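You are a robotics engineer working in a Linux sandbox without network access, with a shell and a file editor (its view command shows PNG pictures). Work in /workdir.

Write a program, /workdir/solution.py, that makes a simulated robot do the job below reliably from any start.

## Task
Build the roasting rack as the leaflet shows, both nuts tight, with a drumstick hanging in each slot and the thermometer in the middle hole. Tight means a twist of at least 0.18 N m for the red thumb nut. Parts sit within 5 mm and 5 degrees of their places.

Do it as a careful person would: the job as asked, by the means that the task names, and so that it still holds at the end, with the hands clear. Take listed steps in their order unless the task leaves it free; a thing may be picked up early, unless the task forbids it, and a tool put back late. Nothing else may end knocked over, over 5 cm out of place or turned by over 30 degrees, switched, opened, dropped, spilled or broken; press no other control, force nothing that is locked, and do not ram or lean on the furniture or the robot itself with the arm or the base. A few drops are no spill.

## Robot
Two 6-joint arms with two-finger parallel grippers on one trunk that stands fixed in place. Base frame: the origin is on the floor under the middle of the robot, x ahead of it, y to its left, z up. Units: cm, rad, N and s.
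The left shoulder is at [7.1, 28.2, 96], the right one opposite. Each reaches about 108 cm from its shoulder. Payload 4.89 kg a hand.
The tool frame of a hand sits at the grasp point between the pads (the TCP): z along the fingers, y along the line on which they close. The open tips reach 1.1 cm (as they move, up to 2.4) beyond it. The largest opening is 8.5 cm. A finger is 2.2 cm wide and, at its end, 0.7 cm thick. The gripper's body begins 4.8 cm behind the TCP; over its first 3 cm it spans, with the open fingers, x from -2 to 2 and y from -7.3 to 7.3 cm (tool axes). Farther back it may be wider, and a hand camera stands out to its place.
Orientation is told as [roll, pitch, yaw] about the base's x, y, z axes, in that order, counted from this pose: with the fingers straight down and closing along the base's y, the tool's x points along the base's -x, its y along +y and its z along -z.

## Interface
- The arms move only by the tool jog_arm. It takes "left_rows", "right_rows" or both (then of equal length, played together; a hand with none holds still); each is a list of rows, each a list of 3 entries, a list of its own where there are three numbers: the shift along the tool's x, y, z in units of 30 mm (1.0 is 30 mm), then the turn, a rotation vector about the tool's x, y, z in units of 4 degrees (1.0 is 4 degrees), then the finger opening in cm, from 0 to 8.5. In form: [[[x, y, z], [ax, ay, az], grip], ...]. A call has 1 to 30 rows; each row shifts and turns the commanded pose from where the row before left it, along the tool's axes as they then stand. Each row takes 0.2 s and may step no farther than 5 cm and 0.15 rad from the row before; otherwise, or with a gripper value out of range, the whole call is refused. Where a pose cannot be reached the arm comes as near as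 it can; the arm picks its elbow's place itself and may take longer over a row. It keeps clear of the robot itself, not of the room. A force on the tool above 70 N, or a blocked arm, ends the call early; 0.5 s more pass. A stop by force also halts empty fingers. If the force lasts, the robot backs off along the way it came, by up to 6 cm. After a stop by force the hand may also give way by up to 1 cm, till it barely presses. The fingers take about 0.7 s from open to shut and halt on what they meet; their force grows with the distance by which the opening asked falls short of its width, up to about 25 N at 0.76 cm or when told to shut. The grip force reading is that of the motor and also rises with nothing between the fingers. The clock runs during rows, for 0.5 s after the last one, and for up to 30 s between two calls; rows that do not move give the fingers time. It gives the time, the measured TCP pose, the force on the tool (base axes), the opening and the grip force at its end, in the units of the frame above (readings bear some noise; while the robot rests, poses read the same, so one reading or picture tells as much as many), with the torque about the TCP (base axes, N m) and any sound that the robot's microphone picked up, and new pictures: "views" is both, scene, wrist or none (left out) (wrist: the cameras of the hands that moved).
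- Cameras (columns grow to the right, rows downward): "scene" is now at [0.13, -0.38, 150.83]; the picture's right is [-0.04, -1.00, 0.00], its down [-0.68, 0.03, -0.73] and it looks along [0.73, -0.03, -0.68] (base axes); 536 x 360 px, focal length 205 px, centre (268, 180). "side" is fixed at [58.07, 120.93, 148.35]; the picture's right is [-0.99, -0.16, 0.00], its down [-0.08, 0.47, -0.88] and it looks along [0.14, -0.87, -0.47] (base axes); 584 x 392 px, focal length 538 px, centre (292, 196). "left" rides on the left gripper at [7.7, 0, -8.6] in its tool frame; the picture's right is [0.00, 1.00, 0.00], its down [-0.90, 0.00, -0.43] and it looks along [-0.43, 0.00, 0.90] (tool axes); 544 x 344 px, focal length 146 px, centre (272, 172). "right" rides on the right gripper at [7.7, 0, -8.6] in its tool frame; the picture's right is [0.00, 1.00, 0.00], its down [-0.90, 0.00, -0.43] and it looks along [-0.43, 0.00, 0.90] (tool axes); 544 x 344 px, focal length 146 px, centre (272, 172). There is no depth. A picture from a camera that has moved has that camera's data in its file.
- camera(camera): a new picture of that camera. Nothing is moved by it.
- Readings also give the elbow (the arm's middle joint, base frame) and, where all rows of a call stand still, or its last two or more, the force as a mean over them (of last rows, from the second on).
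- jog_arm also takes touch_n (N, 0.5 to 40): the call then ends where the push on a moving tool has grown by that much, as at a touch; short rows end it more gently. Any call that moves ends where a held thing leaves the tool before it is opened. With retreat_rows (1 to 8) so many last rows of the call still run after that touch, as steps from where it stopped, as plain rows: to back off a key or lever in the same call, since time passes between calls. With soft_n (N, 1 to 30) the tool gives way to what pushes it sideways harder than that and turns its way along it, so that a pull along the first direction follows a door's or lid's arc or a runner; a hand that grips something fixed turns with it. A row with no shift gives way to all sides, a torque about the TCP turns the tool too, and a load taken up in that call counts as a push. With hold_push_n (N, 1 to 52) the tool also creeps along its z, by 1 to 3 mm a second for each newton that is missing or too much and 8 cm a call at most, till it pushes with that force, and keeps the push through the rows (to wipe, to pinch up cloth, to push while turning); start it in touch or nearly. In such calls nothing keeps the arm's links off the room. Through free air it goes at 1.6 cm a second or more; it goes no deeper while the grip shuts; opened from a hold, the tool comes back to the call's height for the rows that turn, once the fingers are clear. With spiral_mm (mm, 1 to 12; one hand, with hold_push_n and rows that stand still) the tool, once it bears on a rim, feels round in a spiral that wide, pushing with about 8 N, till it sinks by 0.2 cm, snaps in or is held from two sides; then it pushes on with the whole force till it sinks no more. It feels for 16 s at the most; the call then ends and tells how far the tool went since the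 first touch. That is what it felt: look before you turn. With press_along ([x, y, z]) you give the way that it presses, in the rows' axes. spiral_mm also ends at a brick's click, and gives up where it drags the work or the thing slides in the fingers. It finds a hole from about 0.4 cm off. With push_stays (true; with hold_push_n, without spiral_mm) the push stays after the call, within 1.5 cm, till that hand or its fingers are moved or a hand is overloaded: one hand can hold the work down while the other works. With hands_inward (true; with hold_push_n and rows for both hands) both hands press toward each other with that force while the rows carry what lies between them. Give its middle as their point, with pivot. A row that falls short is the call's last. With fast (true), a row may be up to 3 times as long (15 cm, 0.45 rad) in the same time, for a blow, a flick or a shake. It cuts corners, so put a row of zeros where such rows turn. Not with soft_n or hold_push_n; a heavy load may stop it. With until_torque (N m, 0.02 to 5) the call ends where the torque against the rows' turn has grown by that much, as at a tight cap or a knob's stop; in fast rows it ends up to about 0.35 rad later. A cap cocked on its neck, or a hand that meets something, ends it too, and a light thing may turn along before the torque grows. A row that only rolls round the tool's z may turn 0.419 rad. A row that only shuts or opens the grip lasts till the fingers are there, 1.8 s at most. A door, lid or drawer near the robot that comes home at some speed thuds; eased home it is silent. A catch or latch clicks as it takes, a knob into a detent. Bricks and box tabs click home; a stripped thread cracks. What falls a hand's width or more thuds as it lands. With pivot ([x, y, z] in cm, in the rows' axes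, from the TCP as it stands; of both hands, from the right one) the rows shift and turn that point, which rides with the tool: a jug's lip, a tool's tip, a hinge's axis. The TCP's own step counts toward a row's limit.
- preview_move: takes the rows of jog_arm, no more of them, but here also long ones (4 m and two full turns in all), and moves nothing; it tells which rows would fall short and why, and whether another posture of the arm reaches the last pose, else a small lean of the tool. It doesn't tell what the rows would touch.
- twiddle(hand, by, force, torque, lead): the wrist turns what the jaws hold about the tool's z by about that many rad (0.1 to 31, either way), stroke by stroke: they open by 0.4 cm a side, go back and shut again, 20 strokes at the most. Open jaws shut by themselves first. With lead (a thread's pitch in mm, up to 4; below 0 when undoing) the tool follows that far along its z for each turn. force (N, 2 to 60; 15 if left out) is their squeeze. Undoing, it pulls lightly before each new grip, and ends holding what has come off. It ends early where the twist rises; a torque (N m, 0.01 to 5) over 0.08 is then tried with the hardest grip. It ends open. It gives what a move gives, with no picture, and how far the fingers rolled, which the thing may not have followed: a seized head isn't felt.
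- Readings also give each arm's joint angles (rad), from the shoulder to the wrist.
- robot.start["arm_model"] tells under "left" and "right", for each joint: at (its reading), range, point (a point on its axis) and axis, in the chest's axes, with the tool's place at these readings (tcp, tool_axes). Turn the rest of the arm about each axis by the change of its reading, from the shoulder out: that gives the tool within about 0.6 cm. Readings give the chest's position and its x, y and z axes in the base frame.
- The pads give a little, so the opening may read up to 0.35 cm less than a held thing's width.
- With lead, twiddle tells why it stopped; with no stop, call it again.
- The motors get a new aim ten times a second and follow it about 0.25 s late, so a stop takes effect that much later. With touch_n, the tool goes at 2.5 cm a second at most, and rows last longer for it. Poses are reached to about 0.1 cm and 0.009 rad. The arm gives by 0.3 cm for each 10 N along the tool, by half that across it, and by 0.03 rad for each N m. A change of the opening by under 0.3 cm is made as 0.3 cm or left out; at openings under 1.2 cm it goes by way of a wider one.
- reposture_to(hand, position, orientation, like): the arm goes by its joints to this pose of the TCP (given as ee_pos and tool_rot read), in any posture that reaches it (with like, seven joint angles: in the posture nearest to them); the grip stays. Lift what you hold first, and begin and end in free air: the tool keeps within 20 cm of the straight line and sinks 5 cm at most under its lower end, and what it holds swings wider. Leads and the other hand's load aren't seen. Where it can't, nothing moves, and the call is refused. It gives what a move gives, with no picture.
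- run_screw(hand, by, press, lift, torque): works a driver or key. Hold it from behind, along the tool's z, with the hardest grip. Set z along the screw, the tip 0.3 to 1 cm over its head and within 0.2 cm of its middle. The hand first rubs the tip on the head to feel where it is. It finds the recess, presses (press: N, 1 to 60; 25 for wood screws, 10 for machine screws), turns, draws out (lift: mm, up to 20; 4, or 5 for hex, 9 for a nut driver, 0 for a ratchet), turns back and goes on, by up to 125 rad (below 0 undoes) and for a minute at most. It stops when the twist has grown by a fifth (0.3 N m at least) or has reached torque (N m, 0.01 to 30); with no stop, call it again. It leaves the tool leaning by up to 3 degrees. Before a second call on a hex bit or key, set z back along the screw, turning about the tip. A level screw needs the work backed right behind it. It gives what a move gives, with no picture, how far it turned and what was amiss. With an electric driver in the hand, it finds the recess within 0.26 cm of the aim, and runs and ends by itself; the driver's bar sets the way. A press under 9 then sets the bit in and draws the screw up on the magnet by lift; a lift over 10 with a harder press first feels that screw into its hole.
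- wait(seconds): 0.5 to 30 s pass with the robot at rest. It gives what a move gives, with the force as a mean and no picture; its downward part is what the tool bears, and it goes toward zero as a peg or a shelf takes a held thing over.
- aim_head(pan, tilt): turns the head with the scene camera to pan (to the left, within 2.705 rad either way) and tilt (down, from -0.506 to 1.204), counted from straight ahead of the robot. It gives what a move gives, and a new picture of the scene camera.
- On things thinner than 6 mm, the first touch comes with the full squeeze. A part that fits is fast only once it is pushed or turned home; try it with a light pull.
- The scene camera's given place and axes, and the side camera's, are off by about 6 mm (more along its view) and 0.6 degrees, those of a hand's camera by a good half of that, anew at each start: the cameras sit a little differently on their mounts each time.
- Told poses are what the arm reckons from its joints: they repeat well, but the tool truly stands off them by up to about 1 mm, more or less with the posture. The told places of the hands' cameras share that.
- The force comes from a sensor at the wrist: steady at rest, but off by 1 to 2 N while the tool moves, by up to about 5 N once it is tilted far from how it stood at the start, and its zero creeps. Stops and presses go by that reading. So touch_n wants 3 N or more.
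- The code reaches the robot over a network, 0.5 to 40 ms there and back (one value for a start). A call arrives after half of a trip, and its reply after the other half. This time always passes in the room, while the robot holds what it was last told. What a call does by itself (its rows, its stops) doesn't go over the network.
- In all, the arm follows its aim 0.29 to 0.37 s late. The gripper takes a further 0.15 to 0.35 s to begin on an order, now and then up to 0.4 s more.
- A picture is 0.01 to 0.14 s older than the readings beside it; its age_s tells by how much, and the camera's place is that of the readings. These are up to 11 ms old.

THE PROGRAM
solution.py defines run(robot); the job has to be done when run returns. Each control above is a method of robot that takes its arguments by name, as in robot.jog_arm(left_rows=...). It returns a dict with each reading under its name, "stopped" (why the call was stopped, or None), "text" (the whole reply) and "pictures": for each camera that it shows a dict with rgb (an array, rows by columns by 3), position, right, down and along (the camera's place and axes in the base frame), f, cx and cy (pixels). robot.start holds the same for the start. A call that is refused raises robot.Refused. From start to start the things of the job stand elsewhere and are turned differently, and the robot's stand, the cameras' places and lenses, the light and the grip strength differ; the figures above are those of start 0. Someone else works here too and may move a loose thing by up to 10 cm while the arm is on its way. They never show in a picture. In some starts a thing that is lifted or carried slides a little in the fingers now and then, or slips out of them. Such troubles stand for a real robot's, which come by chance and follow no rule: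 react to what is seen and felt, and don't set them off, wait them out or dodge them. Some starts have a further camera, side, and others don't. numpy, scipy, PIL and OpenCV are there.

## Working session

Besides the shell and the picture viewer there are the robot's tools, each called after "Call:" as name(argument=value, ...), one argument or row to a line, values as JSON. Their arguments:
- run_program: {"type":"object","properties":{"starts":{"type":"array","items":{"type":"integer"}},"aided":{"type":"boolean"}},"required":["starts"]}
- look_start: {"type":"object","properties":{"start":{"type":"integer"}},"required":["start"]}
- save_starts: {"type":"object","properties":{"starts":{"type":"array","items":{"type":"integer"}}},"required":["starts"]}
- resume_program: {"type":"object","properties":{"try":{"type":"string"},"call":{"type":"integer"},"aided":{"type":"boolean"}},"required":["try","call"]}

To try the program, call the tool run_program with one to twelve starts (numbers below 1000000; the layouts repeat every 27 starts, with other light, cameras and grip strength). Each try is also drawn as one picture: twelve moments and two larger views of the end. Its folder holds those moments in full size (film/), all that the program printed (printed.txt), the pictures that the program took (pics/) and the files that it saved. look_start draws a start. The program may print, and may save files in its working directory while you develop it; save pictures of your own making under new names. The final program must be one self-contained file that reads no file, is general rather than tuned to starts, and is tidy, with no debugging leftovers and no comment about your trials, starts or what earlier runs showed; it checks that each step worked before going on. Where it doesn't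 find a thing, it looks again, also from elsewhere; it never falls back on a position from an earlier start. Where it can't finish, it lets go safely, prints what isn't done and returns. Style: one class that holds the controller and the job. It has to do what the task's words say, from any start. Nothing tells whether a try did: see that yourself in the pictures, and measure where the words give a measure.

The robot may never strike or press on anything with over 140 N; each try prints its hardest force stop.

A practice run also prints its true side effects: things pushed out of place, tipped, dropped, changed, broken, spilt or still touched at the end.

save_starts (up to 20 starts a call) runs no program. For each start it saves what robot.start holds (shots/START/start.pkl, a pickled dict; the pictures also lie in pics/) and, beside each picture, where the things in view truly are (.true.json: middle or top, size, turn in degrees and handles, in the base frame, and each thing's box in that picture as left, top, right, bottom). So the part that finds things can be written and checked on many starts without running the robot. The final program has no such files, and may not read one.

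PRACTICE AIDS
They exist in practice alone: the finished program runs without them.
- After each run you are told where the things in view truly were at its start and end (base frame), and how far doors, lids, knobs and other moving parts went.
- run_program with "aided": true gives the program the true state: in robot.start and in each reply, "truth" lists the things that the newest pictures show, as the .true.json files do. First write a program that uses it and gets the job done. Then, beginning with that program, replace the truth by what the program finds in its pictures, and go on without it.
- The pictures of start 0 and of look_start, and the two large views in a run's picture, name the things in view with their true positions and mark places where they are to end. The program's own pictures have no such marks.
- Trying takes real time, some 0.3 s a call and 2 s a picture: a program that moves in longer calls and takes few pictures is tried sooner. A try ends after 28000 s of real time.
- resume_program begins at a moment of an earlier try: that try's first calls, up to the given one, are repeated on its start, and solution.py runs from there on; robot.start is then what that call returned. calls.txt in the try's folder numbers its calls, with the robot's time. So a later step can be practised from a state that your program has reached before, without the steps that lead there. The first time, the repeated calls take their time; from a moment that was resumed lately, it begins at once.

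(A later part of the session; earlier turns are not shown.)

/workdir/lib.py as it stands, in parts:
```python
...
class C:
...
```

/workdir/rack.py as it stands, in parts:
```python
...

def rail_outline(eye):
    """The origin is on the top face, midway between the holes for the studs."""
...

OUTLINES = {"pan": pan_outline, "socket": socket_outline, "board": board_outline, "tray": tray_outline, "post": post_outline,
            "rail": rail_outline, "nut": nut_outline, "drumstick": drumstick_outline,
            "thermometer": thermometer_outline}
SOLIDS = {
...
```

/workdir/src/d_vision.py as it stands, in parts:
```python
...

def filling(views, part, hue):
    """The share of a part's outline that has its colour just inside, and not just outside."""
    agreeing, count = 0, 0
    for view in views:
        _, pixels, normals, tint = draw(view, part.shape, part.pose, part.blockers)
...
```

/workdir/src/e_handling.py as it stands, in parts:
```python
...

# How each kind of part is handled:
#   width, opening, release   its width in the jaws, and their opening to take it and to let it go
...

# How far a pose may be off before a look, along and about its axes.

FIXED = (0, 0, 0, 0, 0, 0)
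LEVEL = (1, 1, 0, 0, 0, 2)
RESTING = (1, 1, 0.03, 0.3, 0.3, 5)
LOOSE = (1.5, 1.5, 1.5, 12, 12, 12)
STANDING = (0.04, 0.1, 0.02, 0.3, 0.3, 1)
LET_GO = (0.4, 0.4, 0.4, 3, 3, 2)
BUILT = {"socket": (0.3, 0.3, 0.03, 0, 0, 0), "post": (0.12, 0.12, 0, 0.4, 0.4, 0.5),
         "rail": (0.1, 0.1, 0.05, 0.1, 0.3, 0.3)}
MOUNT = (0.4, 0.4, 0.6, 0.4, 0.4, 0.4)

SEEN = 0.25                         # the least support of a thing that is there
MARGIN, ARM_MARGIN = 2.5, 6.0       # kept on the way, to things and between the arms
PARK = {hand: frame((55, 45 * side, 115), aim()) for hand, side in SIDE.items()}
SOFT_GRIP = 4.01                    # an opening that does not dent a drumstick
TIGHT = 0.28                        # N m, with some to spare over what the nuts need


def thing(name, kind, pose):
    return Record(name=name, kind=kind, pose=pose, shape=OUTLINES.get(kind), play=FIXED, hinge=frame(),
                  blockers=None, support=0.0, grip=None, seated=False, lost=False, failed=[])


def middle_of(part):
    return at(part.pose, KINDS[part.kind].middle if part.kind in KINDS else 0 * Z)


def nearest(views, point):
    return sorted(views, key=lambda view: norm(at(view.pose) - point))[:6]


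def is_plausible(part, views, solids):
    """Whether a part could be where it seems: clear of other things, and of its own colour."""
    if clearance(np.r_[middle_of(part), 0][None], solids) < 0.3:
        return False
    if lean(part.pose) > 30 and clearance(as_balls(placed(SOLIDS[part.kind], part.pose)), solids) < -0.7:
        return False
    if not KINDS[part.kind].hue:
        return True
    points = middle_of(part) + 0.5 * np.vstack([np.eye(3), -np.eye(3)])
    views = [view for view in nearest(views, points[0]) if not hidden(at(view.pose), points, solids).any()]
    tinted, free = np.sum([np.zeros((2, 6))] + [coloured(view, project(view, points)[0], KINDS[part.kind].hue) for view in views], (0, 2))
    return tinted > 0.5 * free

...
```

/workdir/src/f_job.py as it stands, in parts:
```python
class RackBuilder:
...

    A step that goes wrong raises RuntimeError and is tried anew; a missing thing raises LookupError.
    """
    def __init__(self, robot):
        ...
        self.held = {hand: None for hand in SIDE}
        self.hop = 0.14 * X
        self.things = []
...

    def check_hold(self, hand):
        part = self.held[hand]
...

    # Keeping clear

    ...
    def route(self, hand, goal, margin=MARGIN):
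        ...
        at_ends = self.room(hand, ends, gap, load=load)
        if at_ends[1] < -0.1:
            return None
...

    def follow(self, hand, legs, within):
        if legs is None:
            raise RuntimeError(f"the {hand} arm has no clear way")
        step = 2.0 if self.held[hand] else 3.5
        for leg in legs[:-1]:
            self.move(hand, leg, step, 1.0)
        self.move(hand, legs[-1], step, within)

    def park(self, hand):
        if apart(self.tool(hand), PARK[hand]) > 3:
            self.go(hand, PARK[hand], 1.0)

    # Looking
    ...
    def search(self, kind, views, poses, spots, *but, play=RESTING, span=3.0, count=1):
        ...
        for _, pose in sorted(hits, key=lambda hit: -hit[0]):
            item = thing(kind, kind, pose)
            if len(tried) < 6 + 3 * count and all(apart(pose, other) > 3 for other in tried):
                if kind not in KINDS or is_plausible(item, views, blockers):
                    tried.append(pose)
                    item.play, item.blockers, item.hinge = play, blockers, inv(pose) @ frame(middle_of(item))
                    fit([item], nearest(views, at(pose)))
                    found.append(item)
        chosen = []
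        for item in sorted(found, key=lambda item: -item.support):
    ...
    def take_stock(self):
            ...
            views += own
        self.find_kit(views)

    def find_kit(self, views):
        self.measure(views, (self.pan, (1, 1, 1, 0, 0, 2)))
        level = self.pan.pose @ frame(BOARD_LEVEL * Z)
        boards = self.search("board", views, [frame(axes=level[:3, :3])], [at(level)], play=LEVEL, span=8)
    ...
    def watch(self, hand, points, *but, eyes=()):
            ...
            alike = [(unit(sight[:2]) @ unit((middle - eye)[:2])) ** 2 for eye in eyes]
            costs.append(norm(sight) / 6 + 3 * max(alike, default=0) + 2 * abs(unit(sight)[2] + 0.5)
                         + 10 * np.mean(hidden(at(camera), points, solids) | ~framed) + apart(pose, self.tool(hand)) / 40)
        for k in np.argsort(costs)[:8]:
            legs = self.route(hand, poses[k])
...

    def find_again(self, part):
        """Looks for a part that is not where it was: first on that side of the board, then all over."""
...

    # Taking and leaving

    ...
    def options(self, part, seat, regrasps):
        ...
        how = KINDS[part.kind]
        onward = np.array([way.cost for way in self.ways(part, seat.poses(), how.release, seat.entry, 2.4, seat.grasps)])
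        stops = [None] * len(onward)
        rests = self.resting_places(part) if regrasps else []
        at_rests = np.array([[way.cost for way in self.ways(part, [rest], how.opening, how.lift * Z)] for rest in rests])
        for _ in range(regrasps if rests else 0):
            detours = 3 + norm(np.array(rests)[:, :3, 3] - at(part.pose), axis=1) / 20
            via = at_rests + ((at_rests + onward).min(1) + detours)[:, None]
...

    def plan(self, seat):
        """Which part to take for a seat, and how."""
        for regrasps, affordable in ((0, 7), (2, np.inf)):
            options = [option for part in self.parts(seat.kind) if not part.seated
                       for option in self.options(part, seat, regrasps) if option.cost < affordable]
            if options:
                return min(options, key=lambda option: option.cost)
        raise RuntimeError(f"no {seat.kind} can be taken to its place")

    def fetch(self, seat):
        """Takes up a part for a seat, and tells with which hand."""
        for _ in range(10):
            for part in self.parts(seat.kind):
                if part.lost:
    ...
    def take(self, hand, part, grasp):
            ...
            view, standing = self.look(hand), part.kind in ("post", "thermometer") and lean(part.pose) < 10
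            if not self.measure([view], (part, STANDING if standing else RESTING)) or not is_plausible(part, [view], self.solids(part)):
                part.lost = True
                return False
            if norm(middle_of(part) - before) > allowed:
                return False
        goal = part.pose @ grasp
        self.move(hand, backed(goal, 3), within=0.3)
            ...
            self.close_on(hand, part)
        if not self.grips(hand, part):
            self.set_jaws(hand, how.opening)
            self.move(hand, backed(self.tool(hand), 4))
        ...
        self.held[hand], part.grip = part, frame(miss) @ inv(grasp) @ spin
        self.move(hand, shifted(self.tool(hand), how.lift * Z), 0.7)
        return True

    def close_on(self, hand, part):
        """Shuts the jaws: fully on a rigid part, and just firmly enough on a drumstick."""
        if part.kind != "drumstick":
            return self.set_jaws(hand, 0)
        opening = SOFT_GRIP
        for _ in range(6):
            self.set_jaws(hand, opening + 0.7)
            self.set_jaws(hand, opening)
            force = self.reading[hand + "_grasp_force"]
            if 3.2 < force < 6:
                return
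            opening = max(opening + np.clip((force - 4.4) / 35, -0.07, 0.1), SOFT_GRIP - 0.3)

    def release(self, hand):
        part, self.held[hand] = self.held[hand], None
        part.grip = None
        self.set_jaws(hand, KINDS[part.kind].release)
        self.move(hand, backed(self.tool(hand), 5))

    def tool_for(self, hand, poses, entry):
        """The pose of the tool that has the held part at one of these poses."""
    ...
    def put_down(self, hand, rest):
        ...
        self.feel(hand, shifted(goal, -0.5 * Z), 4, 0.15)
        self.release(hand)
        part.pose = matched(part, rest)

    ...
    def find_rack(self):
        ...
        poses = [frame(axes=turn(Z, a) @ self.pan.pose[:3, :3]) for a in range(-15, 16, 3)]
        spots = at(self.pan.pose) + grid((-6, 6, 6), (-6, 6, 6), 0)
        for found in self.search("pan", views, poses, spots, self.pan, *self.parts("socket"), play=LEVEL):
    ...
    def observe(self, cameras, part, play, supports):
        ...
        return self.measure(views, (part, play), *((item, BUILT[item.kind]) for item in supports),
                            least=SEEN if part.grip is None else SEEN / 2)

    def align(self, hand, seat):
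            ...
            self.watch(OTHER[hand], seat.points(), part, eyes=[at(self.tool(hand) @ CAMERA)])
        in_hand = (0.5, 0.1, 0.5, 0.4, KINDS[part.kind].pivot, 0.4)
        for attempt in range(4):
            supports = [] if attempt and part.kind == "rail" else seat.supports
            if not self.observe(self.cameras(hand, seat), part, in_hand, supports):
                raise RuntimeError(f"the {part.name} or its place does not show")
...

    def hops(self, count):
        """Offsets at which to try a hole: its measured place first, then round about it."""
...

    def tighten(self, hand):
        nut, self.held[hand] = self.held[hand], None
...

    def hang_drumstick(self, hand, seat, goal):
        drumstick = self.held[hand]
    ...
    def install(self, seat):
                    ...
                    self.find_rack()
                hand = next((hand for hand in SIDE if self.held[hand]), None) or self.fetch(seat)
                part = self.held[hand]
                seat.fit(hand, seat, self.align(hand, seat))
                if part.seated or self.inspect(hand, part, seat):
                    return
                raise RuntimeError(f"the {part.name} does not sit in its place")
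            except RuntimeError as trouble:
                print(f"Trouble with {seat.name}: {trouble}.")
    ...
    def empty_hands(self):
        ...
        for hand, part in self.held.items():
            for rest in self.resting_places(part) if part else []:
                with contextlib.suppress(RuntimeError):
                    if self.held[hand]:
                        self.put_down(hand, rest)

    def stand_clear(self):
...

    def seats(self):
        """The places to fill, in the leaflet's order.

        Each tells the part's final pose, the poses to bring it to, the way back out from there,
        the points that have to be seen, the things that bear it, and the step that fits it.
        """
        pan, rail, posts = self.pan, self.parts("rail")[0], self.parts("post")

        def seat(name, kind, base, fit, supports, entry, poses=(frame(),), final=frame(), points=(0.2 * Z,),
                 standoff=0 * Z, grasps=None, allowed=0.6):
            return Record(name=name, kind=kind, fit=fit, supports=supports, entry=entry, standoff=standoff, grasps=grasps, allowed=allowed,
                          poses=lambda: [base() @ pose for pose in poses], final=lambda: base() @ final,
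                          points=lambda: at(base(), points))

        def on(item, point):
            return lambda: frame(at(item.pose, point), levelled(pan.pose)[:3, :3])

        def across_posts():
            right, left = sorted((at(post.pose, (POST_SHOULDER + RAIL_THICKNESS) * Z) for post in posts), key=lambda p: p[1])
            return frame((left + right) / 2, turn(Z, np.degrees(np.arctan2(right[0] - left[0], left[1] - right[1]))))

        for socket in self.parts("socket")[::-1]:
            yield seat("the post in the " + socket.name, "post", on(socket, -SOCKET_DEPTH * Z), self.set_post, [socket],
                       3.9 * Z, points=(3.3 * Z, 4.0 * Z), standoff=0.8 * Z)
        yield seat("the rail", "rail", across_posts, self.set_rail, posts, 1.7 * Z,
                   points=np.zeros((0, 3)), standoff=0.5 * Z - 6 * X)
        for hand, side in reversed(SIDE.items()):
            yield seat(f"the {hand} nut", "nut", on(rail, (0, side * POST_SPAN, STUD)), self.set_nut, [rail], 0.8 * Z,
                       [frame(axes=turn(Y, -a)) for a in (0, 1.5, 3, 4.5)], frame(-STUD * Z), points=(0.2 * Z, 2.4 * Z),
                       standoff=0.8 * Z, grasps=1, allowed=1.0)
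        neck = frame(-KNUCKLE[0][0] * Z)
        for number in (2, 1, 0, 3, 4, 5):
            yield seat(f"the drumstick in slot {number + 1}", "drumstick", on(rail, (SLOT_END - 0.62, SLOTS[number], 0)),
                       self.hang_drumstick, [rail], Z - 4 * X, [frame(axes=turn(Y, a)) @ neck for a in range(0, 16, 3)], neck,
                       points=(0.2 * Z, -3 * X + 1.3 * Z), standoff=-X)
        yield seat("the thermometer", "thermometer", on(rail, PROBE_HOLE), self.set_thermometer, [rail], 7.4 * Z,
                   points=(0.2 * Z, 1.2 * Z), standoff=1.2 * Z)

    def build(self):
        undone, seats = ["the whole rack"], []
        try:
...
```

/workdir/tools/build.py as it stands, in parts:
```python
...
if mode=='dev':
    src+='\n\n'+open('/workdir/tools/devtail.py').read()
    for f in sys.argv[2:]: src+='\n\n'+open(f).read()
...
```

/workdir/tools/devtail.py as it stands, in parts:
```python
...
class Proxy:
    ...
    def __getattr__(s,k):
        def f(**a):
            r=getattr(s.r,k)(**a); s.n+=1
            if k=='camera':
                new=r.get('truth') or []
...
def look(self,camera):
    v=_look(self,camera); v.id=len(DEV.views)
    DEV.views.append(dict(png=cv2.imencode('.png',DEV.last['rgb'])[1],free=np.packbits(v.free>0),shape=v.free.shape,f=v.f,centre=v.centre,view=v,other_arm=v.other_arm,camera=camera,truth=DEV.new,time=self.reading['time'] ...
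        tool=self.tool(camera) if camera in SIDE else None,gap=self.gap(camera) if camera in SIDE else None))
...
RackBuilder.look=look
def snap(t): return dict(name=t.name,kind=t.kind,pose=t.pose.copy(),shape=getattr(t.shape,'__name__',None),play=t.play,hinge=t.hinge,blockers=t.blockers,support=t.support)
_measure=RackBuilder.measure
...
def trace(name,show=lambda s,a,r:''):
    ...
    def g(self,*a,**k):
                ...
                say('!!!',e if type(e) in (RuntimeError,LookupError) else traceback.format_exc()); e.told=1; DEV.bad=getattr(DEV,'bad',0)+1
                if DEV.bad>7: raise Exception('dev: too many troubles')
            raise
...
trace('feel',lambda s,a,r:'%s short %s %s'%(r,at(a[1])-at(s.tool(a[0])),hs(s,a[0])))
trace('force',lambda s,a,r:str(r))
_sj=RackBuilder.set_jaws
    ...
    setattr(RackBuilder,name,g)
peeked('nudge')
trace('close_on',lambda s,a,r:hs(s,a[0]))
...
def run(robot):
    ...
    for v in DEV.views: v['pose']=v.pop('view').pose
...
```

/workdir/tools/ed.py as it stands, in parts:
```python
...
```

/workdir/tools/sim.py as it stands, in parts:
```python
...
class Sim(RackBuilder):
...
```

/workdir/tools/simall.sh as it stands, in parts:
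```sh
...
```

```bash
cd /workdir; cat > /tmp/e1.py <<'EOF'
exec(open('/workdir/tools/ed.py').read())
sub('tools/devtail.py',"centre=v.centre,view=v,other_arm","centre=v.centre,pose=v.pose,other_arm")
sub('tools/devtail.py',"    for v in DEV.views: v['pose']=v.pop('view').pose\n","")
sub('tools/devtail.py',"def snap(t):","""_cal=RackBuilder.calibrate
def cal(self,hand,views):
    r=_cal(self,hand,views)
    for v in views: DEV.views[v.id]['pose']=v.pose
    return r
RackBuilder.calibrate=cal
def snap(t):""")
sub('tools/devtail.py',"if DEV.bad>7:","if DEV.bad>25:")
EOF
python /tmp/e1.py
cat > /tmp/foot.py <<'EOF'
exec(open('/workdir/tools/off.py').read())
def shaft_outline(eye):
    edges = prism(eye, rectangle(0.7, 0.7), -0.3, 0.3, 9, 0.2)
    return edges[np.abs(edges[:, 5]) > 0.9]
def foot(view,pose,thr,blockers=None):
    H=np.arange(5,-8,-0.2)
    r=rate([view],shaft_outline,pose,H[:,None]*pose[:3,2],blockers=blockers)
    return H,r,[H[np.argmax(np.cumsum(r-t))] for t in thr]
import os
for d in sorted(os.listdir('/workdir/runs')):
    if d[:3] not in('028','029') or not os.path.exists('/workdir/runs/%s/log.pkl'%d): continue
    L=load(d); out=[]
    for k,e in enumerate(L['log']):
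        if len(e['after'])==2 and e['after'][0]['kind']=='post':
            v=mk(L['views'][e['views'][0]]); p=e['before'][0]
            H,r,f=foot(v,p,(.2,.3,.4)); 
            E=err(unsnap(e['after'][0],p),v.v['truth'])[2]
            out.append('M%d E%.1f %s'%(k,E,np.round(f,1)))
            if k==10: prof=''.join(str(min(9,int(x*10))) for x in r)
    print(d,prof,' '.join(out[:6]))
EOF
python /tmp/foot.py | sed 's/  */ /g; s/\[ /[/g; s/ \]/]/g'
```

```text
028_start14 54322101344136546999997401444444531010000000000000000000000000000 M4 E0.0 [3.4 3.6 3.6] M10 E1.2 [-1.6 -1.6 0.4] M11 E1.4 [-0.6 -0.2 1.4] M12 E1.0 [-0.8 -0.6 1.4] M16 E-0.0 [-1.6 -1.6 -1.4] M17 E-0.0 [-0.8 -0.6 1.2]
028_start26 88887414544423354699999950001579995000000000000000000000000000000 M4 E0.0 [3.6 3.6 5.] M10 E0.0 [-1.8 -1.8 -1.8] M11 E-0.0 [-1. -0.8 -0.6] M15 E0.0 [-1.8 -1.8 -1.6] M16 E-0.0 [-0.8 -0.6 -0.6]
028_start3 77530000000168779999987300014699962000000000000000000000000000000 M4 E0.0 [-0.6 -0.2 -0.] M10 E0.1 [-1.8 -1.6 -1.6] M11 E0.0 [-0.8 -0.8 -0.6] M15 E0.1 [-1.6 -1.6 -1.6] M16 E-0.1 [-0.8 -0.6 -0.6]
028_start5 66652134102114357998787422247888622000000000000000000000000000001 M4 E-0.1 [3.6 3.8 3.8] M10 E0.3 [-1.8 -1.4 -1.4] M11 E0.1 [-0.8 -0.8 1.2] M15 E-0.1 [-1.6 -1.6 -1.6] M16 E-0.1 [-0.8 -0.6 -0.6]
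029_start106 88875420142114457999744210003799962000000000000000000000000000000 M4 E-0.0 [4. 4. 4.] M10 E-0.0 [-1.8 -1.6 -1.6] M11 E-0.0 [-0.8 -0.6 1.4] M15 E-0.1 [-1.6 -1.6 -1.4] M16 E0.1 [-0.6 -0.6 -0.4]
029_start113 54320013442114547999999510124788840000000000000000000000000000000 M4 E0.0 [3.4 5. 5.] M10 E-0.0 [-1.6 -1.6 -1.6] M11 E0.0 [-1. 1. 1.2] M15 E0.0 [-1.8 -1.8 -1.8] M16 E-0.1 [-0.8 -0.8 -0.8]
029_start114 66420000221127667999999730013689983000000000000000000000000000000 M4 E0.1 [3.6 3.6 5.] M10 E0.0 [-1.8 -1.8 -1.6] M11 E0.2 [-0.8 -0.8 -0.6] M15 E0.1 [-1.8 -1.8 -1.6] M16 E0.0 [-0.8 -0.8 -0.6]
029_start117 44443200232114457999999510114798851000000000000000000000000000000 M4 E0.1 [3.8 3.8 4.] M10 E0.1 [-1.6 -1.6 -1.6] M11 E0.0 [-0.8 -0.6 -0.6] M15 E0.1 [-1.8 -1.6 -1.6] M16 E-0.0 [-0.8 -0.6 1.2]
029_start128 23200011112322464679999630012578740000000000000000000000000000000 M4 E-0.1 [3.6 3.8 3.8] M10 E-0.2 [-1.6 -1.6 -1.6] M11 E-0.0 [-0.8 -0.8 -0.8] M15 E-0.1 [-1.6 -1.6 -1.4] M16 E-0.2 [-0.8 -0.8 -0.6]
029_start22 43331023567214446999999610236899740000000000000000000000000000001 M4 E0.0 [3.8 4. 4.] M10 E0.0 [-1.6 -1.6 -1.6] M11 E-0.0 [-0.8 -0.6 -0.6] M15 E-0.1 [-1.6 -1.6 -1.6] M16 E0.0 [-0.8 -0.8 1.]
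029_start5 65214666799998767999999999888888888888888888850000000000001000000 M4 E0.0 [3.4 3.6 3.8] M10 E3.4 [-4. -4. -4.] M11 E2.8 [-1. -1. -0.8] M12 E2.7 [-1.8 -1.8 -1.2]
029_start8 88862133345522444699999842211599950000000000000000000000000000000 M4 E0.0 [3.2 3.2 3.4] M10 E0.1 [-1.6 -1.6 -1.6] M11 E-0.0 [-0.8 -0.6 1.2] M15 E0.0 [-1.6 -1.6 -1.4] M16 E0.1 [-0.6 -0.6 1.]
```

```bash
cd /workdir; cp -r src /tmp/src_029; cat > /tmp/e2.py <<'EOF'
exec(open('/workdir/tools/ed.py').read())
# parts
sub('c','''def rail_outline(eye):''','''def shaft_outline(eye):
    """The two sides of a short length of post."""
    edges = prism(eye, rectangle(0.7, 0.7), -0.3, 0.3, 9, 0.2)
    return edges[np.abs(edges[:, 5]) > 0.9]


def rail_outline(eye):''')
sub('c','''OUTLINES = {"pan": pan_outline, "socket": socket_outline, "board": board_outline, "tray": tray_outline, "post": post_outline,
            "rail": rail_outline, "nut": nut_outline, "drumstick": drumstick_outline,
''','''OUTLINES = {"pan": pan_outline, "socket": socket_outline, "board": board_outline, "tray": tray_outline,
            "post": post_outline, "rail": rail_outline, "nut": nut_outline, "drumstick": drumstick_outline,
''')
sub('d','''def filling(views, part, hue):
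    """The share of a part's outline that has its colour just inside, and not just outside."""
    agreeing, count = 0, 0
''','''def filling(views, part, hue=(-0.5, 0.4)):
    """The share of a red part's outline that has its colour just inside, and not just outside."""
    agreeing, count = 0, 0
''')
# handling
cut('e','# How each kind of part is handled:','KIT = ','''# How far a pose may be off before a look, along and about its axes.

FIXED = (0, 0, 0, 0, 0, 0)
LEVEL = (1, 1, 0, 0, 0, 2)
RESTING = (1, 1, 0.03, 0.3, 0.3, 5)
TURNED = (1, 1, 1, 0.3, 0.3, 12)
LOOSE = (1.5, 1.5, 1.5, 12, 12, 12)
STANDING = (0.04, 0.1, 0.02, 0.3, 0.3, 1)
LET_GO = (0.4, 0.4, 0.4, 3, 3, 2)
BUILT = {"socket": (0.3, 0.3, 0.03, 0, 0, 0), "post": (0.12, 0.12, 0, 0.4, 0.4, 0.5),
         "rail": (0.1, 0.1, 0.05, 0.1, 0.3, 0.3)}
MOUNT = (0.4, 0.4, 0.6, 0.4, 0.4, 0.4)

SEEN = 0.25                         # the least support of a thing that is there
MARGIN, ARM_MARGIN = 2.5, 6.0       # kept on the way, to things and between the arms
PARK = {hand: frame((55, 45 * side, 115), aim()) for hand, side in SIDE.items()}
SOFT_GRIP = 4.01                    # an opening that does not dent a drumstick
TIGHT = 0.28                        # N m, with some to spare over what the nuts need

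# How each kind of part is handled:
#   width, opening, release   its width in the jaws, and their opening to take it and to let it go
#   lift, repeat, middle      the lift that frees it, the angle by which it repeats about its z, its middle
#   in_hand                   its play between the pads, in the tool's axes
#   seen, seen_held           its least support where it lies, and in the hand
#   stands, hue               where the board holds it, or else the colour to seek it by
#   grasps                    the best first
#   stowed, fallen, rests     its poses over the board: in the kit, after a fall, and when put aside

KINDS = {
    "post": Record(
        width=1.4, opening=3.8, release=3.0, lift=7.0, repeat=90, middle=8.8 * Z,
        in_hand=(0.5, 0.1, 0.5, 0.4, 3, 0.4), seen=SEEN, seen_held=SEEN / 2, stands=POST_HOLES, hue=None,
        grasps=[grasp(10.2 * Z, 55)] + [grasp(9.5 * Z, 55, spin, 2.5) for spin in (0, 180)],
        stowed=[frame()], fallen=lying(8.8, 1.0, step=10), rests=lying(8.8, 0.7, step=90)),
    "rail": Record(
        width=4.24, opening=4.8, release=4.8, lift=3.0, repeat=360, middle=0 * Z,
        in_hand=(0.5, 0.1, 0.5, 0.4, 4, 0.4), seen=SEEN, seen_held=SEEN / 2, stands=[RAIL_REST], hue=None,
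        grasps=[grasp((-3.05, y, 1.25), 40, 180) for y in (0, -5.64, 5.64)],
        stowed=[frame()], fallen=[frame(h * Z, turn(Z, a)) for a in range(-30, 31, 3) for h in (1.8, 4)], rests=[]),
    "nut": Record(
        width=2.55, opening=4.4, release=3.8, lift=3.0, repeat=15, middle=0.8 * Z,
        in_hand=(0.2, 0.1, 0.3, 0.4, 1.2, 0.4), seen=0.18, seen_held=0.22, stands=None, hue=(-0.2, 0.21),
        grasps=[grasp(2.65 * Z, 0)] + [grasp(0.8 * Z, tilt, spin, 2.1, side)
                                       for tilt, side in ((25, 0.35), (45, 0.35), (135, -0.35)) for spin in (0, 180)],
        stowed=[frame()] + lying(0.8, 1.3, step=30),
        fallen=[frame(NUT_HEIGHT * Z, turn(Y, 180))] + lying(0.8, 1.15, 35, step=30),
        rests=[frame()] + lying(0.8, NUT_RADIUS, step=90)),
    "drumstick": Record(
        width=4.2, opening=5.5, release=4.8, lift=4.0, repeat=6, middle=-1.5 * Z,
        in_hand=(0.5, 0.1, 0.5, 0.4, 5, 0.4), seen=SEEN, seen_held=SEEN / 2, stands=None, hue=(0.18, 0.5),
        grasps=[grasp(-2.3 * Z, tilt, 0, 0.9) for tilt in (70, 76, 82)],
        stowed=lying(0, 2.5, step=180), fallen=lying(-3, 2.4, -7), rests=lying(-3, 2.15, step=90)),
    "thermometer": Record(
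        width=4.16, opening=6.0, release=5.0, lift=8.0, repeat=15, middle=0.65 * Z,
        in_hand=(0.5, 0.1, 0.5, 0.4, 3, 0.4), seen=SEEN, seen_held=SEEN / 2, stands=[PROBE_REST], hue=None,
        grasps=[grasp(0.2 * Z, 35, 0, 2.2, 1.0)],
        stowed=[frame()], fallen=lying(0, 2.1, 16), rests=lying(0, 2.1, 16, step=90)),
}
''')
s=open('/workdir/src/e_handling.py').read()
i=s.rindex('\n# How far a pose may be off'); j=s.index('\n\ndef thing(')
open('/workdir/src/e_handling.py','w').write(s[:i]+s[j:])
sub('e','''def nearest(views, point):''','''def fitted(kind, pose, views, play, blockers):
    """A thing of this kind, fitted to the views from this pose on."""
    item = thing(kind, kind, pose)
    item.play, item.blockers, item.hinge = play, blockers, inv(pose) @ frame(middle_of(item))
    fit([item], views)
    return item


def nearest(views, point):''')
sub('e','''    if not KINDS[part.kind].hue:
        return True
''','''    hue = KINDS[part.kind].hue
    if not hue:
        return True
''')
sub('e','''    tinted, free = np.sum([np.zeros((2, 6))] + [coloured(view, project(view, points)[0], KINDS[part.kind].hue) for view in views], (0, 2))
''','''    votes = [np.zeros((2, 6))] + [coloured(view, project(view, points)[0], hue) for view in views]
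    tinted, free = np.sum(votes, (0, 2))
''')
# job
sub('f','self.hop = 0.14 * X','self.hop = 0.13 * X')
cut('f','    def check_hold(self, hand):','    # Keeping clear','''    def is_empty(self, hand):
        return self.gap(hand) < 0.3 or self.reading[hand + "_grasp_force"] < 0.6

    def check_hold(self, hand):
        part = self.held[hand]
        if part and self.is_empty(hand):
            self.held[hand], part.grip, part.lost = None, None, True
            raise RuntimeError(f"the {part.name} slipped out of the fingers")

''')
sub('f','if at_ends[1] < -0.1:','if at_ends[1] < -0.4:')
cut('f','    def follow(self, hand, legs, within):','    def park(','''    def follow(self, hand, legs, within):
        if legs is None:
            raise RuntimeError(f"the {hand} arm has no clear way")
        for count, leg in enumerate(legs, 1):
            for _ in range(3 if self.holds_post(hand) else 0):
                if not self.jog(hand, straight(hand, self.tool(hand), leg, 1.0), touch_n=5):
                    break
                if self.make_up_slide(hand):
                    raise RuntimeError("the post slid down in the fingers and touched something")
            self.move(hand, leg, 2.0 if self.held[hand] else 3.5, within if count == len(legs) else 1.0)

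''')
sub('f','''            item = thing(kind, kind, pose)
            if len(tried) < 6 + 3 * count and all(apart(pose, other) > 3 for other in tried):
                if kind not in KINDS or is_plausible(item, views, blockers):
                    tried.append(pose)
                    item.play, item.blockers, item.hinge = play, blockers, inv(pose) @ frame(middle_of(item))
                    fit([item], nearest(views, at(pose)))
                    found.append(item)
''','''            if len(tried) < 6 + 3 * count and all(apart(pose, other) > 3 for other in tried):
                if kind not in KINDS or is_plausible(thing(kind, kind, pose), views, blockers):
                    tried.append(pose)
                    found.append(fitted(kind, pose, nearest(views, at(pose)), play, blockers))
''')
sub('f','''        self.find_kit(views)
''','''        self.find_kit(views)
        for nut in self.parts("nut"):
            if not self.identify(nut):
                self.find_again(nut)
''')
sub('f','''            costs.append(norm(sight) / 6 + 3 * max(alike, default=0) + 2 * abs(unit(sight)[2] + 0.5)
                         + 10 * np.mean(hidden(at(camera), points, solids) | ~framed) + apart(pose, self.tool(hand)) / 40)
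''','''            missed = np.mean(hidden(at(camera), points, solids) | ~framed)
            costs.append(norm(sight) / 6 + 3 * max(alike, default=0) + 2 * abs(unit(sight)[2] + 0.5)
                         + 10 * missed + apart(pose, self.tool(hand)) / 40)
''')
cut('f','    def find_again(self, part):','    # Taking and leaving','''    def look_round(self, part):
        """Views of a part from three sides, close by."""
        hand, views = "left" if part.pose[1, 3] > 0 else "right", []
        self.park(OTHER[hand])
        for _ in range(3):
            with contextlib.suppress(RuntimeError):
                self.watch(hand, middle_of(part) + np.vstack([np.eye(3), -np.eye(3)[:2]]), part,
                           eyes=[at(view.pose) for view in views])
            views.append(self.look(hand))
        return views

    def identify(self, part):
        """Makes out from close by which way round a loose part lies; tells whether it shows."""
        how, part.lost = KINDS[part.kind], False
        views, blockers = self.look_round(part), self.solids(part)
        reverse = part.pose @ frame(how.middle, turn(Y, 180)) @ frame(-how.middle)
        guesses = [(pose, TURNED, 0.04) for pose in how.stowed + how.fallen] + [(part.pose, LOOSE, 0), (reverse, LOOSE, 0)]
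        merits = []
        for pose, play, bonus in guesses:
            guess = fitted(part.kind, shifted(pose, middle_of(part) - at(pose, how.middle)), views, play, blockers)
            guess = fitted(part.kind, guess.pose, views, play, blockers)
            merits.append((guess.support + filling(views, guess) + bonus + 0.03 * (lean(pose) < 1), guess))
        best = max(merits, key=lambda merit: merit[0])[1]
        part.pose, part.support = best.pose, best.support
        part.lost = best.support < how.seen or not is_plausible(part, views, blockers)
        return not part.lost

    def find_again(self, part):
        """Looks for a part that is not where it was: first on that side of the board, then all over."""
        how, views, part.lost = KINDS[part.kind], [], True
        hands = sorted(SIDE, key=lambda hand: -SIDE[hand] * (part.pose[1, 3] - self.pan.pose[1, 3]))
        for back, hand in itertools.product((0, 8), hands):
            views += self.overview(hand, back)
            found = self.search_board(part.kind, views, how.stowed, spots=how.stands)
            found += self.search_board(part.kind, views, how.fallen, play=LOOSE)
            for guess in sorted(found, key=lambda guess: -guess.support):
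                part.pose = guess.pose
                if self.identify(part):
                    return
        raise LookupError(f"the {part.name} was not found again")

''')
sub('f','''        onward = np.array([way.cost for way in self.ways(part, seat.poses(), how.release, seat.entry, 2.4, seat.grasps)])
''','''        onward = self.ways(part, seat.poses(), how.release, seat.entry, 2.4, seat.grasps)
        onward = np.array([way.cost for way in onward])
''')
sub('f','''        at_rests = np.array([[way.cost for way in self.ways(part, [rest], how.opening, how.lift * Z)] for rest in rests])
''','''        at_rests = np.array([[way.cost for way in self.ways(part, [rest], how.opening, how.lift * Z)]
                             for rest in rests])
''')
cut('f','    def plan(self, seat):','    def fetch(','''    def plan(self, seat):
        """Which part to take for a seat, and how."""
        loose = [part for part in self.parts(seat.kind) if not part.seated]
        for regrasps, affordable in ((0, 7), (2, np.inf)):
            options = [option for part in loose for option in self.options(part, seat, regrasps)
                       if option.cost < affordable]
            if options:
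                return min(options, key=lambda option: option.cost)
        for part in loose:
            part.lost = True
        raise RuntimeError(f"no {seat.kind} can be taken to its place")

''')
sub('f','''            if not self.measure([view], (part, STANDING if standing else RESTING)) or not is_plausible(part, [view], self.solids(part)):
                part.lost = True
                return False
            if norm(middle_of(part) - before) > allowed:
                return False
''','''            shows = self.measure([view], (part, STANDING if standing else RESTING), least=how.seen)
            part.lost = not (shows and is_plausible(part, [view], self.solids(part)))
            if part.lost or norm(middle_of(part) - before) > allowed:
                return False
''')
sub('f','''        if not self.grips(hand, part):
''','''        if self.is_empty(hand) or abs(self.gap(hand) - how.width) > 0.7:
''')
sub('f','''        self.move(hand, shifted(self.tool(hand), how.lift * Z), 0.7)
        return True
''','''        self.move(hand, shifted(self.tool(hand), how.lift * Z), 0.7)
        self.make_up_slide(hand)
        return True

    def holds_post(self, hand):
        return self.held[hand] is not None and self.held[hand].kind == "post"

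    def make_up_slide(self, hand, *cameras):
        """Lifts a held post by as much as it has slid down in the fingers; tells whether it had.

        Its foot is where the edges of its sides end.
        """
        post, heights, slid = self.held[hand], np.arange(5, -7, -0.2), False
        for _ in range(4 if self.holds_post(hand) else 0):
            views = [self.look(camera) for camera in (hand, *cameras)]
            rates = rate(views, shaft_outline, post.pose, heights[:, None] * post.pose[:3, 2])
            foot = heights[np.cumsum(rates - 0.35).argmax()]
            if abs(foot) < 0.9 or not 9.8 < at(inv(post.grip))[2] - foot < 18:
                break
            post.grip, slid = post.grip @ frame(foot * Z), True
            self.move(hand, shifted(self.tool(hand), max(-foot, 0) * Z), 0.7)
        return slid
''')
cut('f','    def release(self, hand):','    def tool_for(','''    def release(self, hand, part):
        self.held[hand], part.grip = None, None
        self.set_jaws(hand, KINDS[part.kind].release)
        self.move(hand, backed(self.tool(hand), 5))

''')
sub('f','''        self.release(hand)
        part.pose = matched(part, rest)''','''        self.release(hand, part)
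        part.pose = matched(part, rest)''')
sub('f','grid((-6, 6, 6), (-6, 6, 6), 0)','grid((-9, 9, 6), (-9, 9, 6), 0)')
sub('f','''                            least=SEEN if part.grip is None else SEEN / 2)''','''                            least=SEEN if part.grip is None else KINDS[part.kind].seen_held)''')
sub('f','''        in_hand = (0.5, 0.1, 0.5, 0.4, KINDS[part.kind].pivot, 0.4)
''','''        self.make_up_slide(hand, OTHER[hand])
''')
sub('f','part, in_hand, supports):','part, KINDS[part.kind].in_hand, supports):')
cut('f','    def hops(self, count):','    def start_thread(','''    def hops(self):
        """Offsets at which to try a hole: its measured place first, then ever farther round about it."""
        for count in range(6):
            self.hop = turn(Z, 137) @ self.hop
            yield np.sqrt(count) * self.hop

    def push_home(self, hand, seat, goal):
        """Lowers the held part till it bears, and lets it go; short of its seat, it hops and tries again."""
        part = self.held[hand]
        force, slack = {"post": (10, 1.8), "rail": (6, 0.35), "thermometer": (4, 3.5)}[part.kind]
        for hop in self.hops():
            self.move(hand, shifted(goal, hop + seat.entry - 0.2 * Z), 0.5, 0.3)
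            self.feel(hand, shifted(goal, hop - 0.3 * Z), force, 0.15)
            if self.tool(hand)[2, 3] - goal[2, 3] < slack:
                return self.release(hand, part)
        self.move(hand, shifted(goal, seat.entry), 0.5)
        raise RuntimeError(f"the {part.name} did not go in")

    def screw_on(self, hand, seat, goal):
        self.park(OTHER[hand])
        for hop in self.hops():
            self.move(hand, shifted(goal, hop + seat.entry - 0.2 * Z), 0.5, 0.3)
            if self.start_thread(hand, shifted(goal, hop)):
                return self.tighten(hand)
            self.move(hand, shifted(self.tool(hand), 0.6 * Z), 0.3)
        raise RuntimeError(f"the {self.held[hand].name} did not catch its thread")

''')
cut('f','    def hang_drumstick(self','    def install(','''    def hang(self, hand, seat, goal):
        drumstick = self.held[hand]
        self.feel(hand, shifted(goal, Z + 0.2 * X), 5, 0.3)
        if goal[0, 3] - self.tool(hand)[0, 3] > 0.35:
            self.move(hand, shifted(goal, seat.entry), 0.5)
            raise RuntimeError(f"the {drumstick.name} did not go into its slot")
        self.feel(hand, shifted(goal, -0.2 * Z), 3, 0.12)
        self.release(hand, drumstick)

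    def nudge(self, hand, drumstick, seat):
        """Pushes a hanging drumstick by its knuckle, with shut fingers, to the end of its slot."""
        axes = self.tool(hand)[:3, :3]
        edge = finger_reach(0) * axes[:, 2] + 1.1 * axes[:, 0]
        self.set_jaws(hand, 0)
        for _ in range(3):
            goal = frame(at(seat.final(), (-1.4, 0, KNUCKLE[0][0] + 0.35)) - edge, axes)
            self.go(hand, shifted(goal, -3.5 * X), 0.3)
            self.feel(hand, goal, 3, 0.25)
            self.move(hand, shifted(goal, -3.5 * X), 0.7)
            if self.inspect(hand, drumstick, seat) or drumstick.lost:
                return
        print(f"Not quite home: {seat.name} hangs short of the slot's end.")
        drumstick.seated = True

    def inspect(self, hand, part, seat):
        """Looks whether the part which was just let go sits in its place."""
        part.pose, part.lost = matched(part, seat.final()), False
        cameras = [hand] if part.kind == "nut" else self.cameras(hand, seat)
        if not self.observe(cameras, part, LET_GO, []):
            part.lost = not self.measure(self.look_round(part), (part, LET_GO))
        final = seat.final()
        miss = at(inv(final), middle_of(part)) - KINDS[part.kind].middle
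        if not part.lost and norm(miss) < seat.allowed and lean(inv(final) @ part.pose) < 6:
            part.pose, part.seated = shifted(part.pose, -miss[2] * Z), True
        return part.seated

    def place(self, hand, seat):
        """Fits the held part and checks it; one that slips out at its seat may have dropped into it."""
        part = self.held[hand]
        try:
            seat.fit(hand, seat, self.align(hand, seat))
        except RuntimeError:
            if not part.lost or part.kind == "nut" or norm(at(part.pose) - at(seat.final())) > 10:
                raise
            self.release(hand, part)
        seat.check(hand, part, seat)
        if not part.seated:
            raise RuntimeError(f"the {part.name} does not sit in its place")

''')
sub('f','''                hand = next((hand for hand in SIDE if self.held[hand]), None) or self.fetch(seat)
                part = self.held[hand]
                seat.fit(hand, seat, self.align(hand, seat))
                if part.seated or self.inspect(hand, part, seat):
                    return
                raise RuntimeError(f"the {part.name} does not sit in its place")
''','''                holding = [hand for hand in SIDE if self.held[hand]]
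                return self.place(holding[0] if holding else self.fetch(seat), seat)
''')
sub('f','''            for rest in self.resting_places(part) if part else []:
                with contextlib.suppress(RuntimeError):
                    if self.held[hand]:
                        self.put_down(hand, rest)
''','''            for height, rest in itertools.product((0, 2), self.resting_places(part) if part else []):
                with contextlib.suppress(RuntimeError):
                    if self.held[hand]:
                        self.put_down(hand, shifted(rest, height * Z))
                        part.lost = True
''')
cut('f','    def seats(self):','    def build(self):','''    def seats(self):
        """The places to fill, in the leaflet's order.

        Each tells the part's final pose, the poses to bring it to, the way back out from there,
        the points that have to be seen, the things that bear it, and the steps that fit and check it.
        """
        pan, rail, posts = self.pan, self.parts("rail")[0], self.parts("post")

        def seat(name, kind, base, supports, entry, standoff, points, poses=(frame(),), final=frame(),
                 fit=self.push_home, check=self.inspect, grasps=None, allowed=0.6):
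            return Record(name=name, kind=kind, supports=supports, entry=entry, standoff=standoff, fit=fit,
                          check=check, grasps=grasps, allowed=allowed, points=lambda: at(base(), points),
                          poses=lambda: [base() @ pose for pose in poses], final=lambda: base() @ final)

        def on(item, point):
            return lambda: frame(at(item.pose, point), levelled(pan.pose)[:3, :3])

        def across_posts():
            tops = [at(post.pose, (POST_SHOULDER + RAIL_THICKNESS) * Z) for post in posts]
            right, left = sorted(tops, key=lambda top: top[1])
            return frame((left + right) / 2, turn(Z, np.degrees(np.arctan2(right[0] - left[0], left[1] - right[1]))))

        def leaning(*angles):
            return [frame(axes=turn(Y, angle)) for angle in angles]

        for socket in self.parts("socket")[::-1]:
            yield seat("the post in the " + socket.name, "post", on(socket, -SOCKET_DEPTH * Z), [socket],
                       entry=3.9 * Z, standoff=2.6 * Z, points=(3.3 * Z, 4.0 * Z, 6.5 * Z))
        yield seat("the rail", "rail", across_posts, posts,
                   entry=1.7 * Z, standoff=0.5 * Z - 6 * X, points=np.zeros((0, 3)))
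        for hand, side in reversed(SIDE.items()):
            yield seat(f"the {hand} nut", "nut", on(rail, (0, side * POST_SPAN, STUD)), [rail],
                       entry=0.8 * Z, standoff=0.8 * Z, points=(0.2 * Z, 2.4 * Z), poses=leaning(0, -1.5, -3, -4.5),
                       final=frame(-STUD * Z), fit=self.screw_on, grasps=1, allowed=1.0)
        neck = frame(-KNUCKLE[0][0] * Z)
        for slot in (2, 1, 0, 3, 4, 5):
            yield seat(f"the drumstick in slot {slot + 1}", "drumstick", on(rail, (SLOT_END - 0.62, SLOTS[slot], 0)),
                       [rail], entry=Z - 4 * X, standoff=-X, points=(0.2 * Z, -3 * X + 1.3 * Z),
                       poses=[pose @ neck for pose in leaning(*range(0, 16, 3))], final=neck,
                       fit=self.hang, check=self.nudge)
        yield seat("the thermometer", "thermometer", on(rail, PROBE_HOLE), [rail],
                   entry=7.4 * Z, standoff=1.2 * Z, points=(0.2 * Z, 1.2 * Z))

''')
# tools
sub('tools/sim.py',"    def track_rack(s,*a): pass\n","    def track_rack(s,*a): pass\n    def make_up_slide(s,*a): return False\n")
sub('tools/sim.py',"h=s.fetch(seat); p=s.held[h]; seat.fit(h,seat,s.align(h,seat)); assert p.seated or s.inspect(h,p,seat)","s.place(s.fetch(seat),seat)")
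sub('tools/devtail.py',"peeked('nudge')\n","")
sub('tools/devtail.py',"inspect find_rack examine nudge'.split(): trace(n)","""inspect find_rack nudge empty_hands'.split(): trace(n)
trace('make_up_slide',lambda s,a,r:'slid %s grasp %s'%(r,at(inv(s.held[a[0]].grip))) if s.holds_post(a[0]) else '')
_lr=RackBuilder.look_round
def lr(s,p): DEV.round=_lr(s,p); DEV.before=p.pose.copy(); return DEV.round
RackBuilder.look_round=lr
def shown(s,a,r):
    DEV.log.append(dict(views=[v.id for v in DEV.round],before=[DEV.before],after=[dict(snap(a[0]),blockers=s.solids(a[0]))],identify=1))
    return 'I%d %s %s axis %s'%(len(DEV.log)-1,r,versus(a[0],[u for v in DEV.round for u in DEV.views[v.id]['truth']]),a[0].pose[:3,2])
trace('identify',shown)""")
EOF
python /tmp/e2.py && python tools/build.py dev && python -c "import solution" && grep -n 'examine\|grips(\|pivot\|set_post\|set_rail\|set_nut' src/*; sed -n 1,25p src/e_handling.py
```

```text
dev 1669 lines


def grasp(point, tilt, spin=0, depth=0.0, side=0.0):
    """The tool's pose in a part's axes, with the point so deep and so far aside between the pads."""
    return frame(point, aim(tilt, 0, spin)) @ frame((-side * np.cos(np.radians(spin)), 0, -depth))


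def lying(middle, height, pitch=0, step=15):
    """Poses of a part on its side, with the given point of its axis at this height."""
    return [frame(height * Z, turn(Z, a) @ turn(Y, 90 - pitch)) @ frame(-middle * Z) for a in range(0, 360, step)]


# How far a pose may be off before a look, along and about its axes.

FIXED = (0, 0, 0, 0, 0, 0)
LEVEL = (1, 1, 0, 0, 0, 2)
RESTING = (1, 1, 0.03, 0.3, 0.3, 5)
TURNED = (1, 1, 1, 0.3, 0.3, 12)
LOOSE = (1.5, 1.5, 1.5, 12, 12, 12)
STANDING = (0.04, 0.1, 0.02, 0.3, 0.3, 1)
LET_GO = (0.4, 0.4, 0.4, 3, 3, 2)
BUILT = {"socket": (0.3, 0.3, 0.03, 0, 0, 0), "post": (0.12, 0.12, 0, 0.4, 0.4, 0.5),
         "rail": (0.1, 0.1, 0.05, 0.1, 0.3, 0.3)}
MOUNT = (0.4, 0.4, 0.6, 0.4, 0.4, 0.4)
```

```bash
cd /workdir; cat > /tmp/e3.py <<'EOF'
exec(open('/workdir/tools/ed.py').read())
sub('f','''    def screw_on(self, hand, seat, goal):
''','''    def start_nut(self, hand, seat, goal):
''')
sub('f','''                return self.tighten(hand)
''','''                return
''')
sub('f','fit=self.screw_on, grasps=1, allowed=1.0)','fit=self.start_nut, check=self.tighten, grasps=1)')
cut('f','    def tighten(self, hand):','    def hang(','''    def tighten(self, hand, nut, seat):
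        """Runs a nut down its thread, till it lies on the rail and stands the torque."""
        self.held[hand], nut.grip, start = None, None, self.tool(hand)
        for _ in range(7):
            stopped = self.call("twiddle", hand=hand, by=31, force=15, torque=TIGHT, lead=1.0) or ""
            if "torque asked" in stopped or "nothing" in stopped:
                break
        sunk = (at(start) - at(self.tool(hand)))[2]
        nut.pose, nut.seated, nut.lost = seat.final(), "torque asked" in stopped, "torque asked" not in stopped
        self.set_jaws(hand, KINDS["nut"].release)
        self.move(hand, shifted(self.tool(hand), 3 * Z))
        if nut.seated and sunk < 0.25:
            raise LookupError(f"the {nut.name} jams before it is down")
        self.track_rack([self.look(hand)], nut)

''')
sub('f','''        cameras = [hand] if part.kind == "nut" else self.cameras(hand, seat)
        if not self.observe(cameras, part, LET_GO, []):''','''        if not self.observe(self.cameras(hand, seat), part, LET_GO, []):''')
sub('f','norm(miss) < seat.allowed','norm(miss) < 0.6')
sub('f','grasps=None, allowed=0.6):','grasps=None):')
sub('f','grasps=grasps, allowed=allowed, points','grasps=grasps, points')
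sub('f','A step that goes wrong raises RuntimeError and is tried anew; a missing thing raises LookupError.','A step that goes wrong raises RuntimeError and is tried anew; LookupError, where no way on is found, ends the job.')
sub('tools/sim.py',"    def call(s,control,**a):\n        r=s.reading; r['stopped']=None\n","    def call(s,control,**a):\n        r=s.reading; r['stopped']=None\n        if control=='twiddle': r[a['hand']+'_ee_pos']=r[a['hand']+'_ee_pos']-.5*Z\n")
sub('tools/devtail.py',"release start_thread tighten inspect","release start_thread inspect")
sub('tools/devtail.py',"trace('force',","trace('tighten',lambda s,a,r:hs(s,a[0]))\ntrace('force',")
sub('tools/devtail.py',"            if k=='camera':","            if k=='twiddle': say('twiddle',r[a['hand']+'_ee_pos'],r['stopped'])\n            elif k=='camera':")
EOF
python /tmp/e3.py; python tools/build.py dev
cat > /tmp/id.py <<'EOF'
exec(open('/workdir/tools/off.py').read())
import os
for d in sorted(os.listdir('/workdir/runs')):
    if d[:3] not in('026','027','028','029') or not os.path.exists('/workdir/runs/%s/log.pkl'%d): continue
    L=load(d)
    for k,e in enumerate(L['log']):
        if len(e['after'])==1 and len(e['views'])==3 and tuple(e['after'][0]['play'])==LOOSE:
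            V=[mk(L['views'][i]) for i in e['views']]; p=unsnap(e['after'][0],e['before'][0]); j=job()
            j.look_round=lambda p:V; B=p.blockers; j.solids=lambda *a:B
            t=time.time(); r=j.identify(p); T=[u for v in V for u in v.v['truth']]
            u=min([u for u in T if TRUE[p.kind] in u['name']],key=lambda u:norm(u['centre']-centre_of(p)))
            print(d,k,p.kind,r,'sup %.2f lean %.0f/%s'%(p.support,lean(p.pose),u['tilt']),'E',err(p,T),'%.1fs'%(time.time()-t))
EOF
python /tmp/id.py; grep -h -A3 'tighten' runs/029_start{106,8,22,113}/dev.txt | head -8 | cut -c1-150; grep -n twiddle runs/029_start106/calls.txt | head -3 | cut -c1-250
```

```text
dev 1672 lines
026_start26 59 drumstick True sup 0.47 lean 90/90 E [-0.07 -0.03 -0.01] 3.2s
026_start5 26 nut True sup 0.50 lean 0/0 E [ 0.03  0.06 -0.02] 2.0s
028_start5 36 nut True sup 0.47 lean 180/180 E [-0.02  0.11  0.01] 2.1s
029_start113 35 nut True sup 0.32 lean 90/90 E [-0.06 -0.06  0.06] 2.0s
029_start114 34 nut True sup 0.44 lean 0/0 E [-0.1   0.14 -0.04] 2.0s
029_start114 40 nut True sup 0.36 lean 180/180 E [ 0.08 -0.04  0.1 ] 2.0s
029_start114 46 nut True sup 0.36 lean 90/90 E [-0.03 -0.05  0.12] 2.0s
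029_start22 48 nut True sup 0.39 lean 90/90 E [-0.06 -0.09  0.01] 1.9s
029_start8 26 nut True sup 0.33 lean 0/0 E [-0.11  0.17 -0.08] 1.9s
 297.2   #188 tighten right
 423.1     #191 twiddle STOP the twist at the wrist rose to the torque asked for
 462.5   #194 inspect right nut 2 the right nut
 463.6     S32 rail sup 0.52 at [88.86 -4.21 92.53] lean 0.5/0 E[-0.14 -0.11  0.03]
--
 564.8   #251 tighten left
 687.7     #254 twiddle STOP the twist at the wrist rose to the torque asked for
 718.3   #257 inspect left nut 1 the left nut
189:189 359.3 s twiddle
190:190 423.1 s twiddle
191:191 458.9 s twiddle
```

```bash
cd /workdir; time tools/simall.sh
```

```text
0 [84.23 1.] 369s cpu 33 low 0.14 slot 1 take/close_on/set_jaws right tray   relays 0 
1 [89.23 1.] 366s cpu 29 low 0.19 slot 2 take/close_on/set_jaws right tray   relays 0 
2 [84.23 1.] 366s cpu 35 low 0.14 slot 1 take/close_on/set_jaws right tray   relays 0 
3 [84.23 6.] 371s cpu 34 low 0.09 slot 5 take/close_on/set_jaws left tray   relays 0 
4 [84.23 11.] 366s cpu 32 low 0.09 slot 5 take/close_on/set_jaws left tray   relays 0 
5 [89.23 -4.] 384s cpu 56 low 0.18 the left nut put_down/put_down/feel right board   relays 1 
6 [84.23 11.] 399s cpu 60 low 0.09 slot 5 take/close_on/set_jaws left tray   relays 1 
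7 [84.23 -4.] 363s cpu 29 low 0.09 slot 5 take/close_on/set_jaws left tray   relays 0 
8 [89.23 -4.] 367s cpu 27 low 0.19 slot 6 take/close_on/set_jaws left tray   relays 0 
9 [84.23 6.] 393s cpu 62 low 0.09 slot 5 take/close_on/set_jaws left tray   relays 1 
10 [84.23 -4.] 368s cpu 29 low 0.09 slot 5 take/close_on/set_jaws left tray   relays 0 
11 [84.23 -4.] 362s cpu 29 low 0.09 slot 5 take/close_on/set_jaws left tray   relays 0 
12 [84.23 6.] 359s cpu 29 low 0.09 slot 5 take/close_on/set_jaws left tray   relays 0 
13 [84.23 1.] 369s cpu 29 low 0.14 slot 1 take/close_on/set_jaws right tray   relays 0 
14 [89.23 6.] 361s cpu 26 low 0.19 slot 6 take/close_on/set_jaws left tray   relays 0 
15 [84.23 6.] 369s cpu 30 low 0.09 slot 5 take/close_on/set_jaws left tray   relays 0 
16 [89.23 -4.] 378s cpu 54 low 0.11 the left nut put_down/put_down/feel right board   relays 1 
17 [84.23 6.] 367s cpu 30 low 0.09 slot 5 take/close_on/set_jaws left tray   relays 0 
18 [84.23 1.] 394s cpu 62 low 0.04 the left nut put_down/put_down/feel left board   relays 1 
19 [89.23 6.] 368s cpu 27 low 0.19 slot 6 take/close_on/set_jaws left tray   relays 0 
20 [84.23 -4.] 384s cpu 62 low 0.09 slot 5 take/close_on/set_jaws left tray   relays 1 
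21 [89.23 6.] 362s cpu 27 low 0.19 slot 6 take/close_on/set_jaws left tray   relays 0 
22 [84.23 11.] 388s cpu 59 low 0.04 the left nut put_down/put_down/feel left board   relays 1 
23 [84.23 1.] 367s cpu 30 low 0.14 slot 1 take/close_on/set_jaws right tray   relays 0 
24 [84.23 1.] 370s cpu 30 low 0.14 slot 1 take/close_on/set_jaws right tray   relays 0 
25 [89.23 -4.] 358s cpu 27 low 0.19 slot 6 take/close_on/set_jaws left tray   relays 0 
26 [89.23 11.] 374s cpu 27 low -0.01 slot 2 take/close_on/set_jaws right tray   relays 0 
real	9m25.807s
user	16m10.737s
sys	0m24.548s
```

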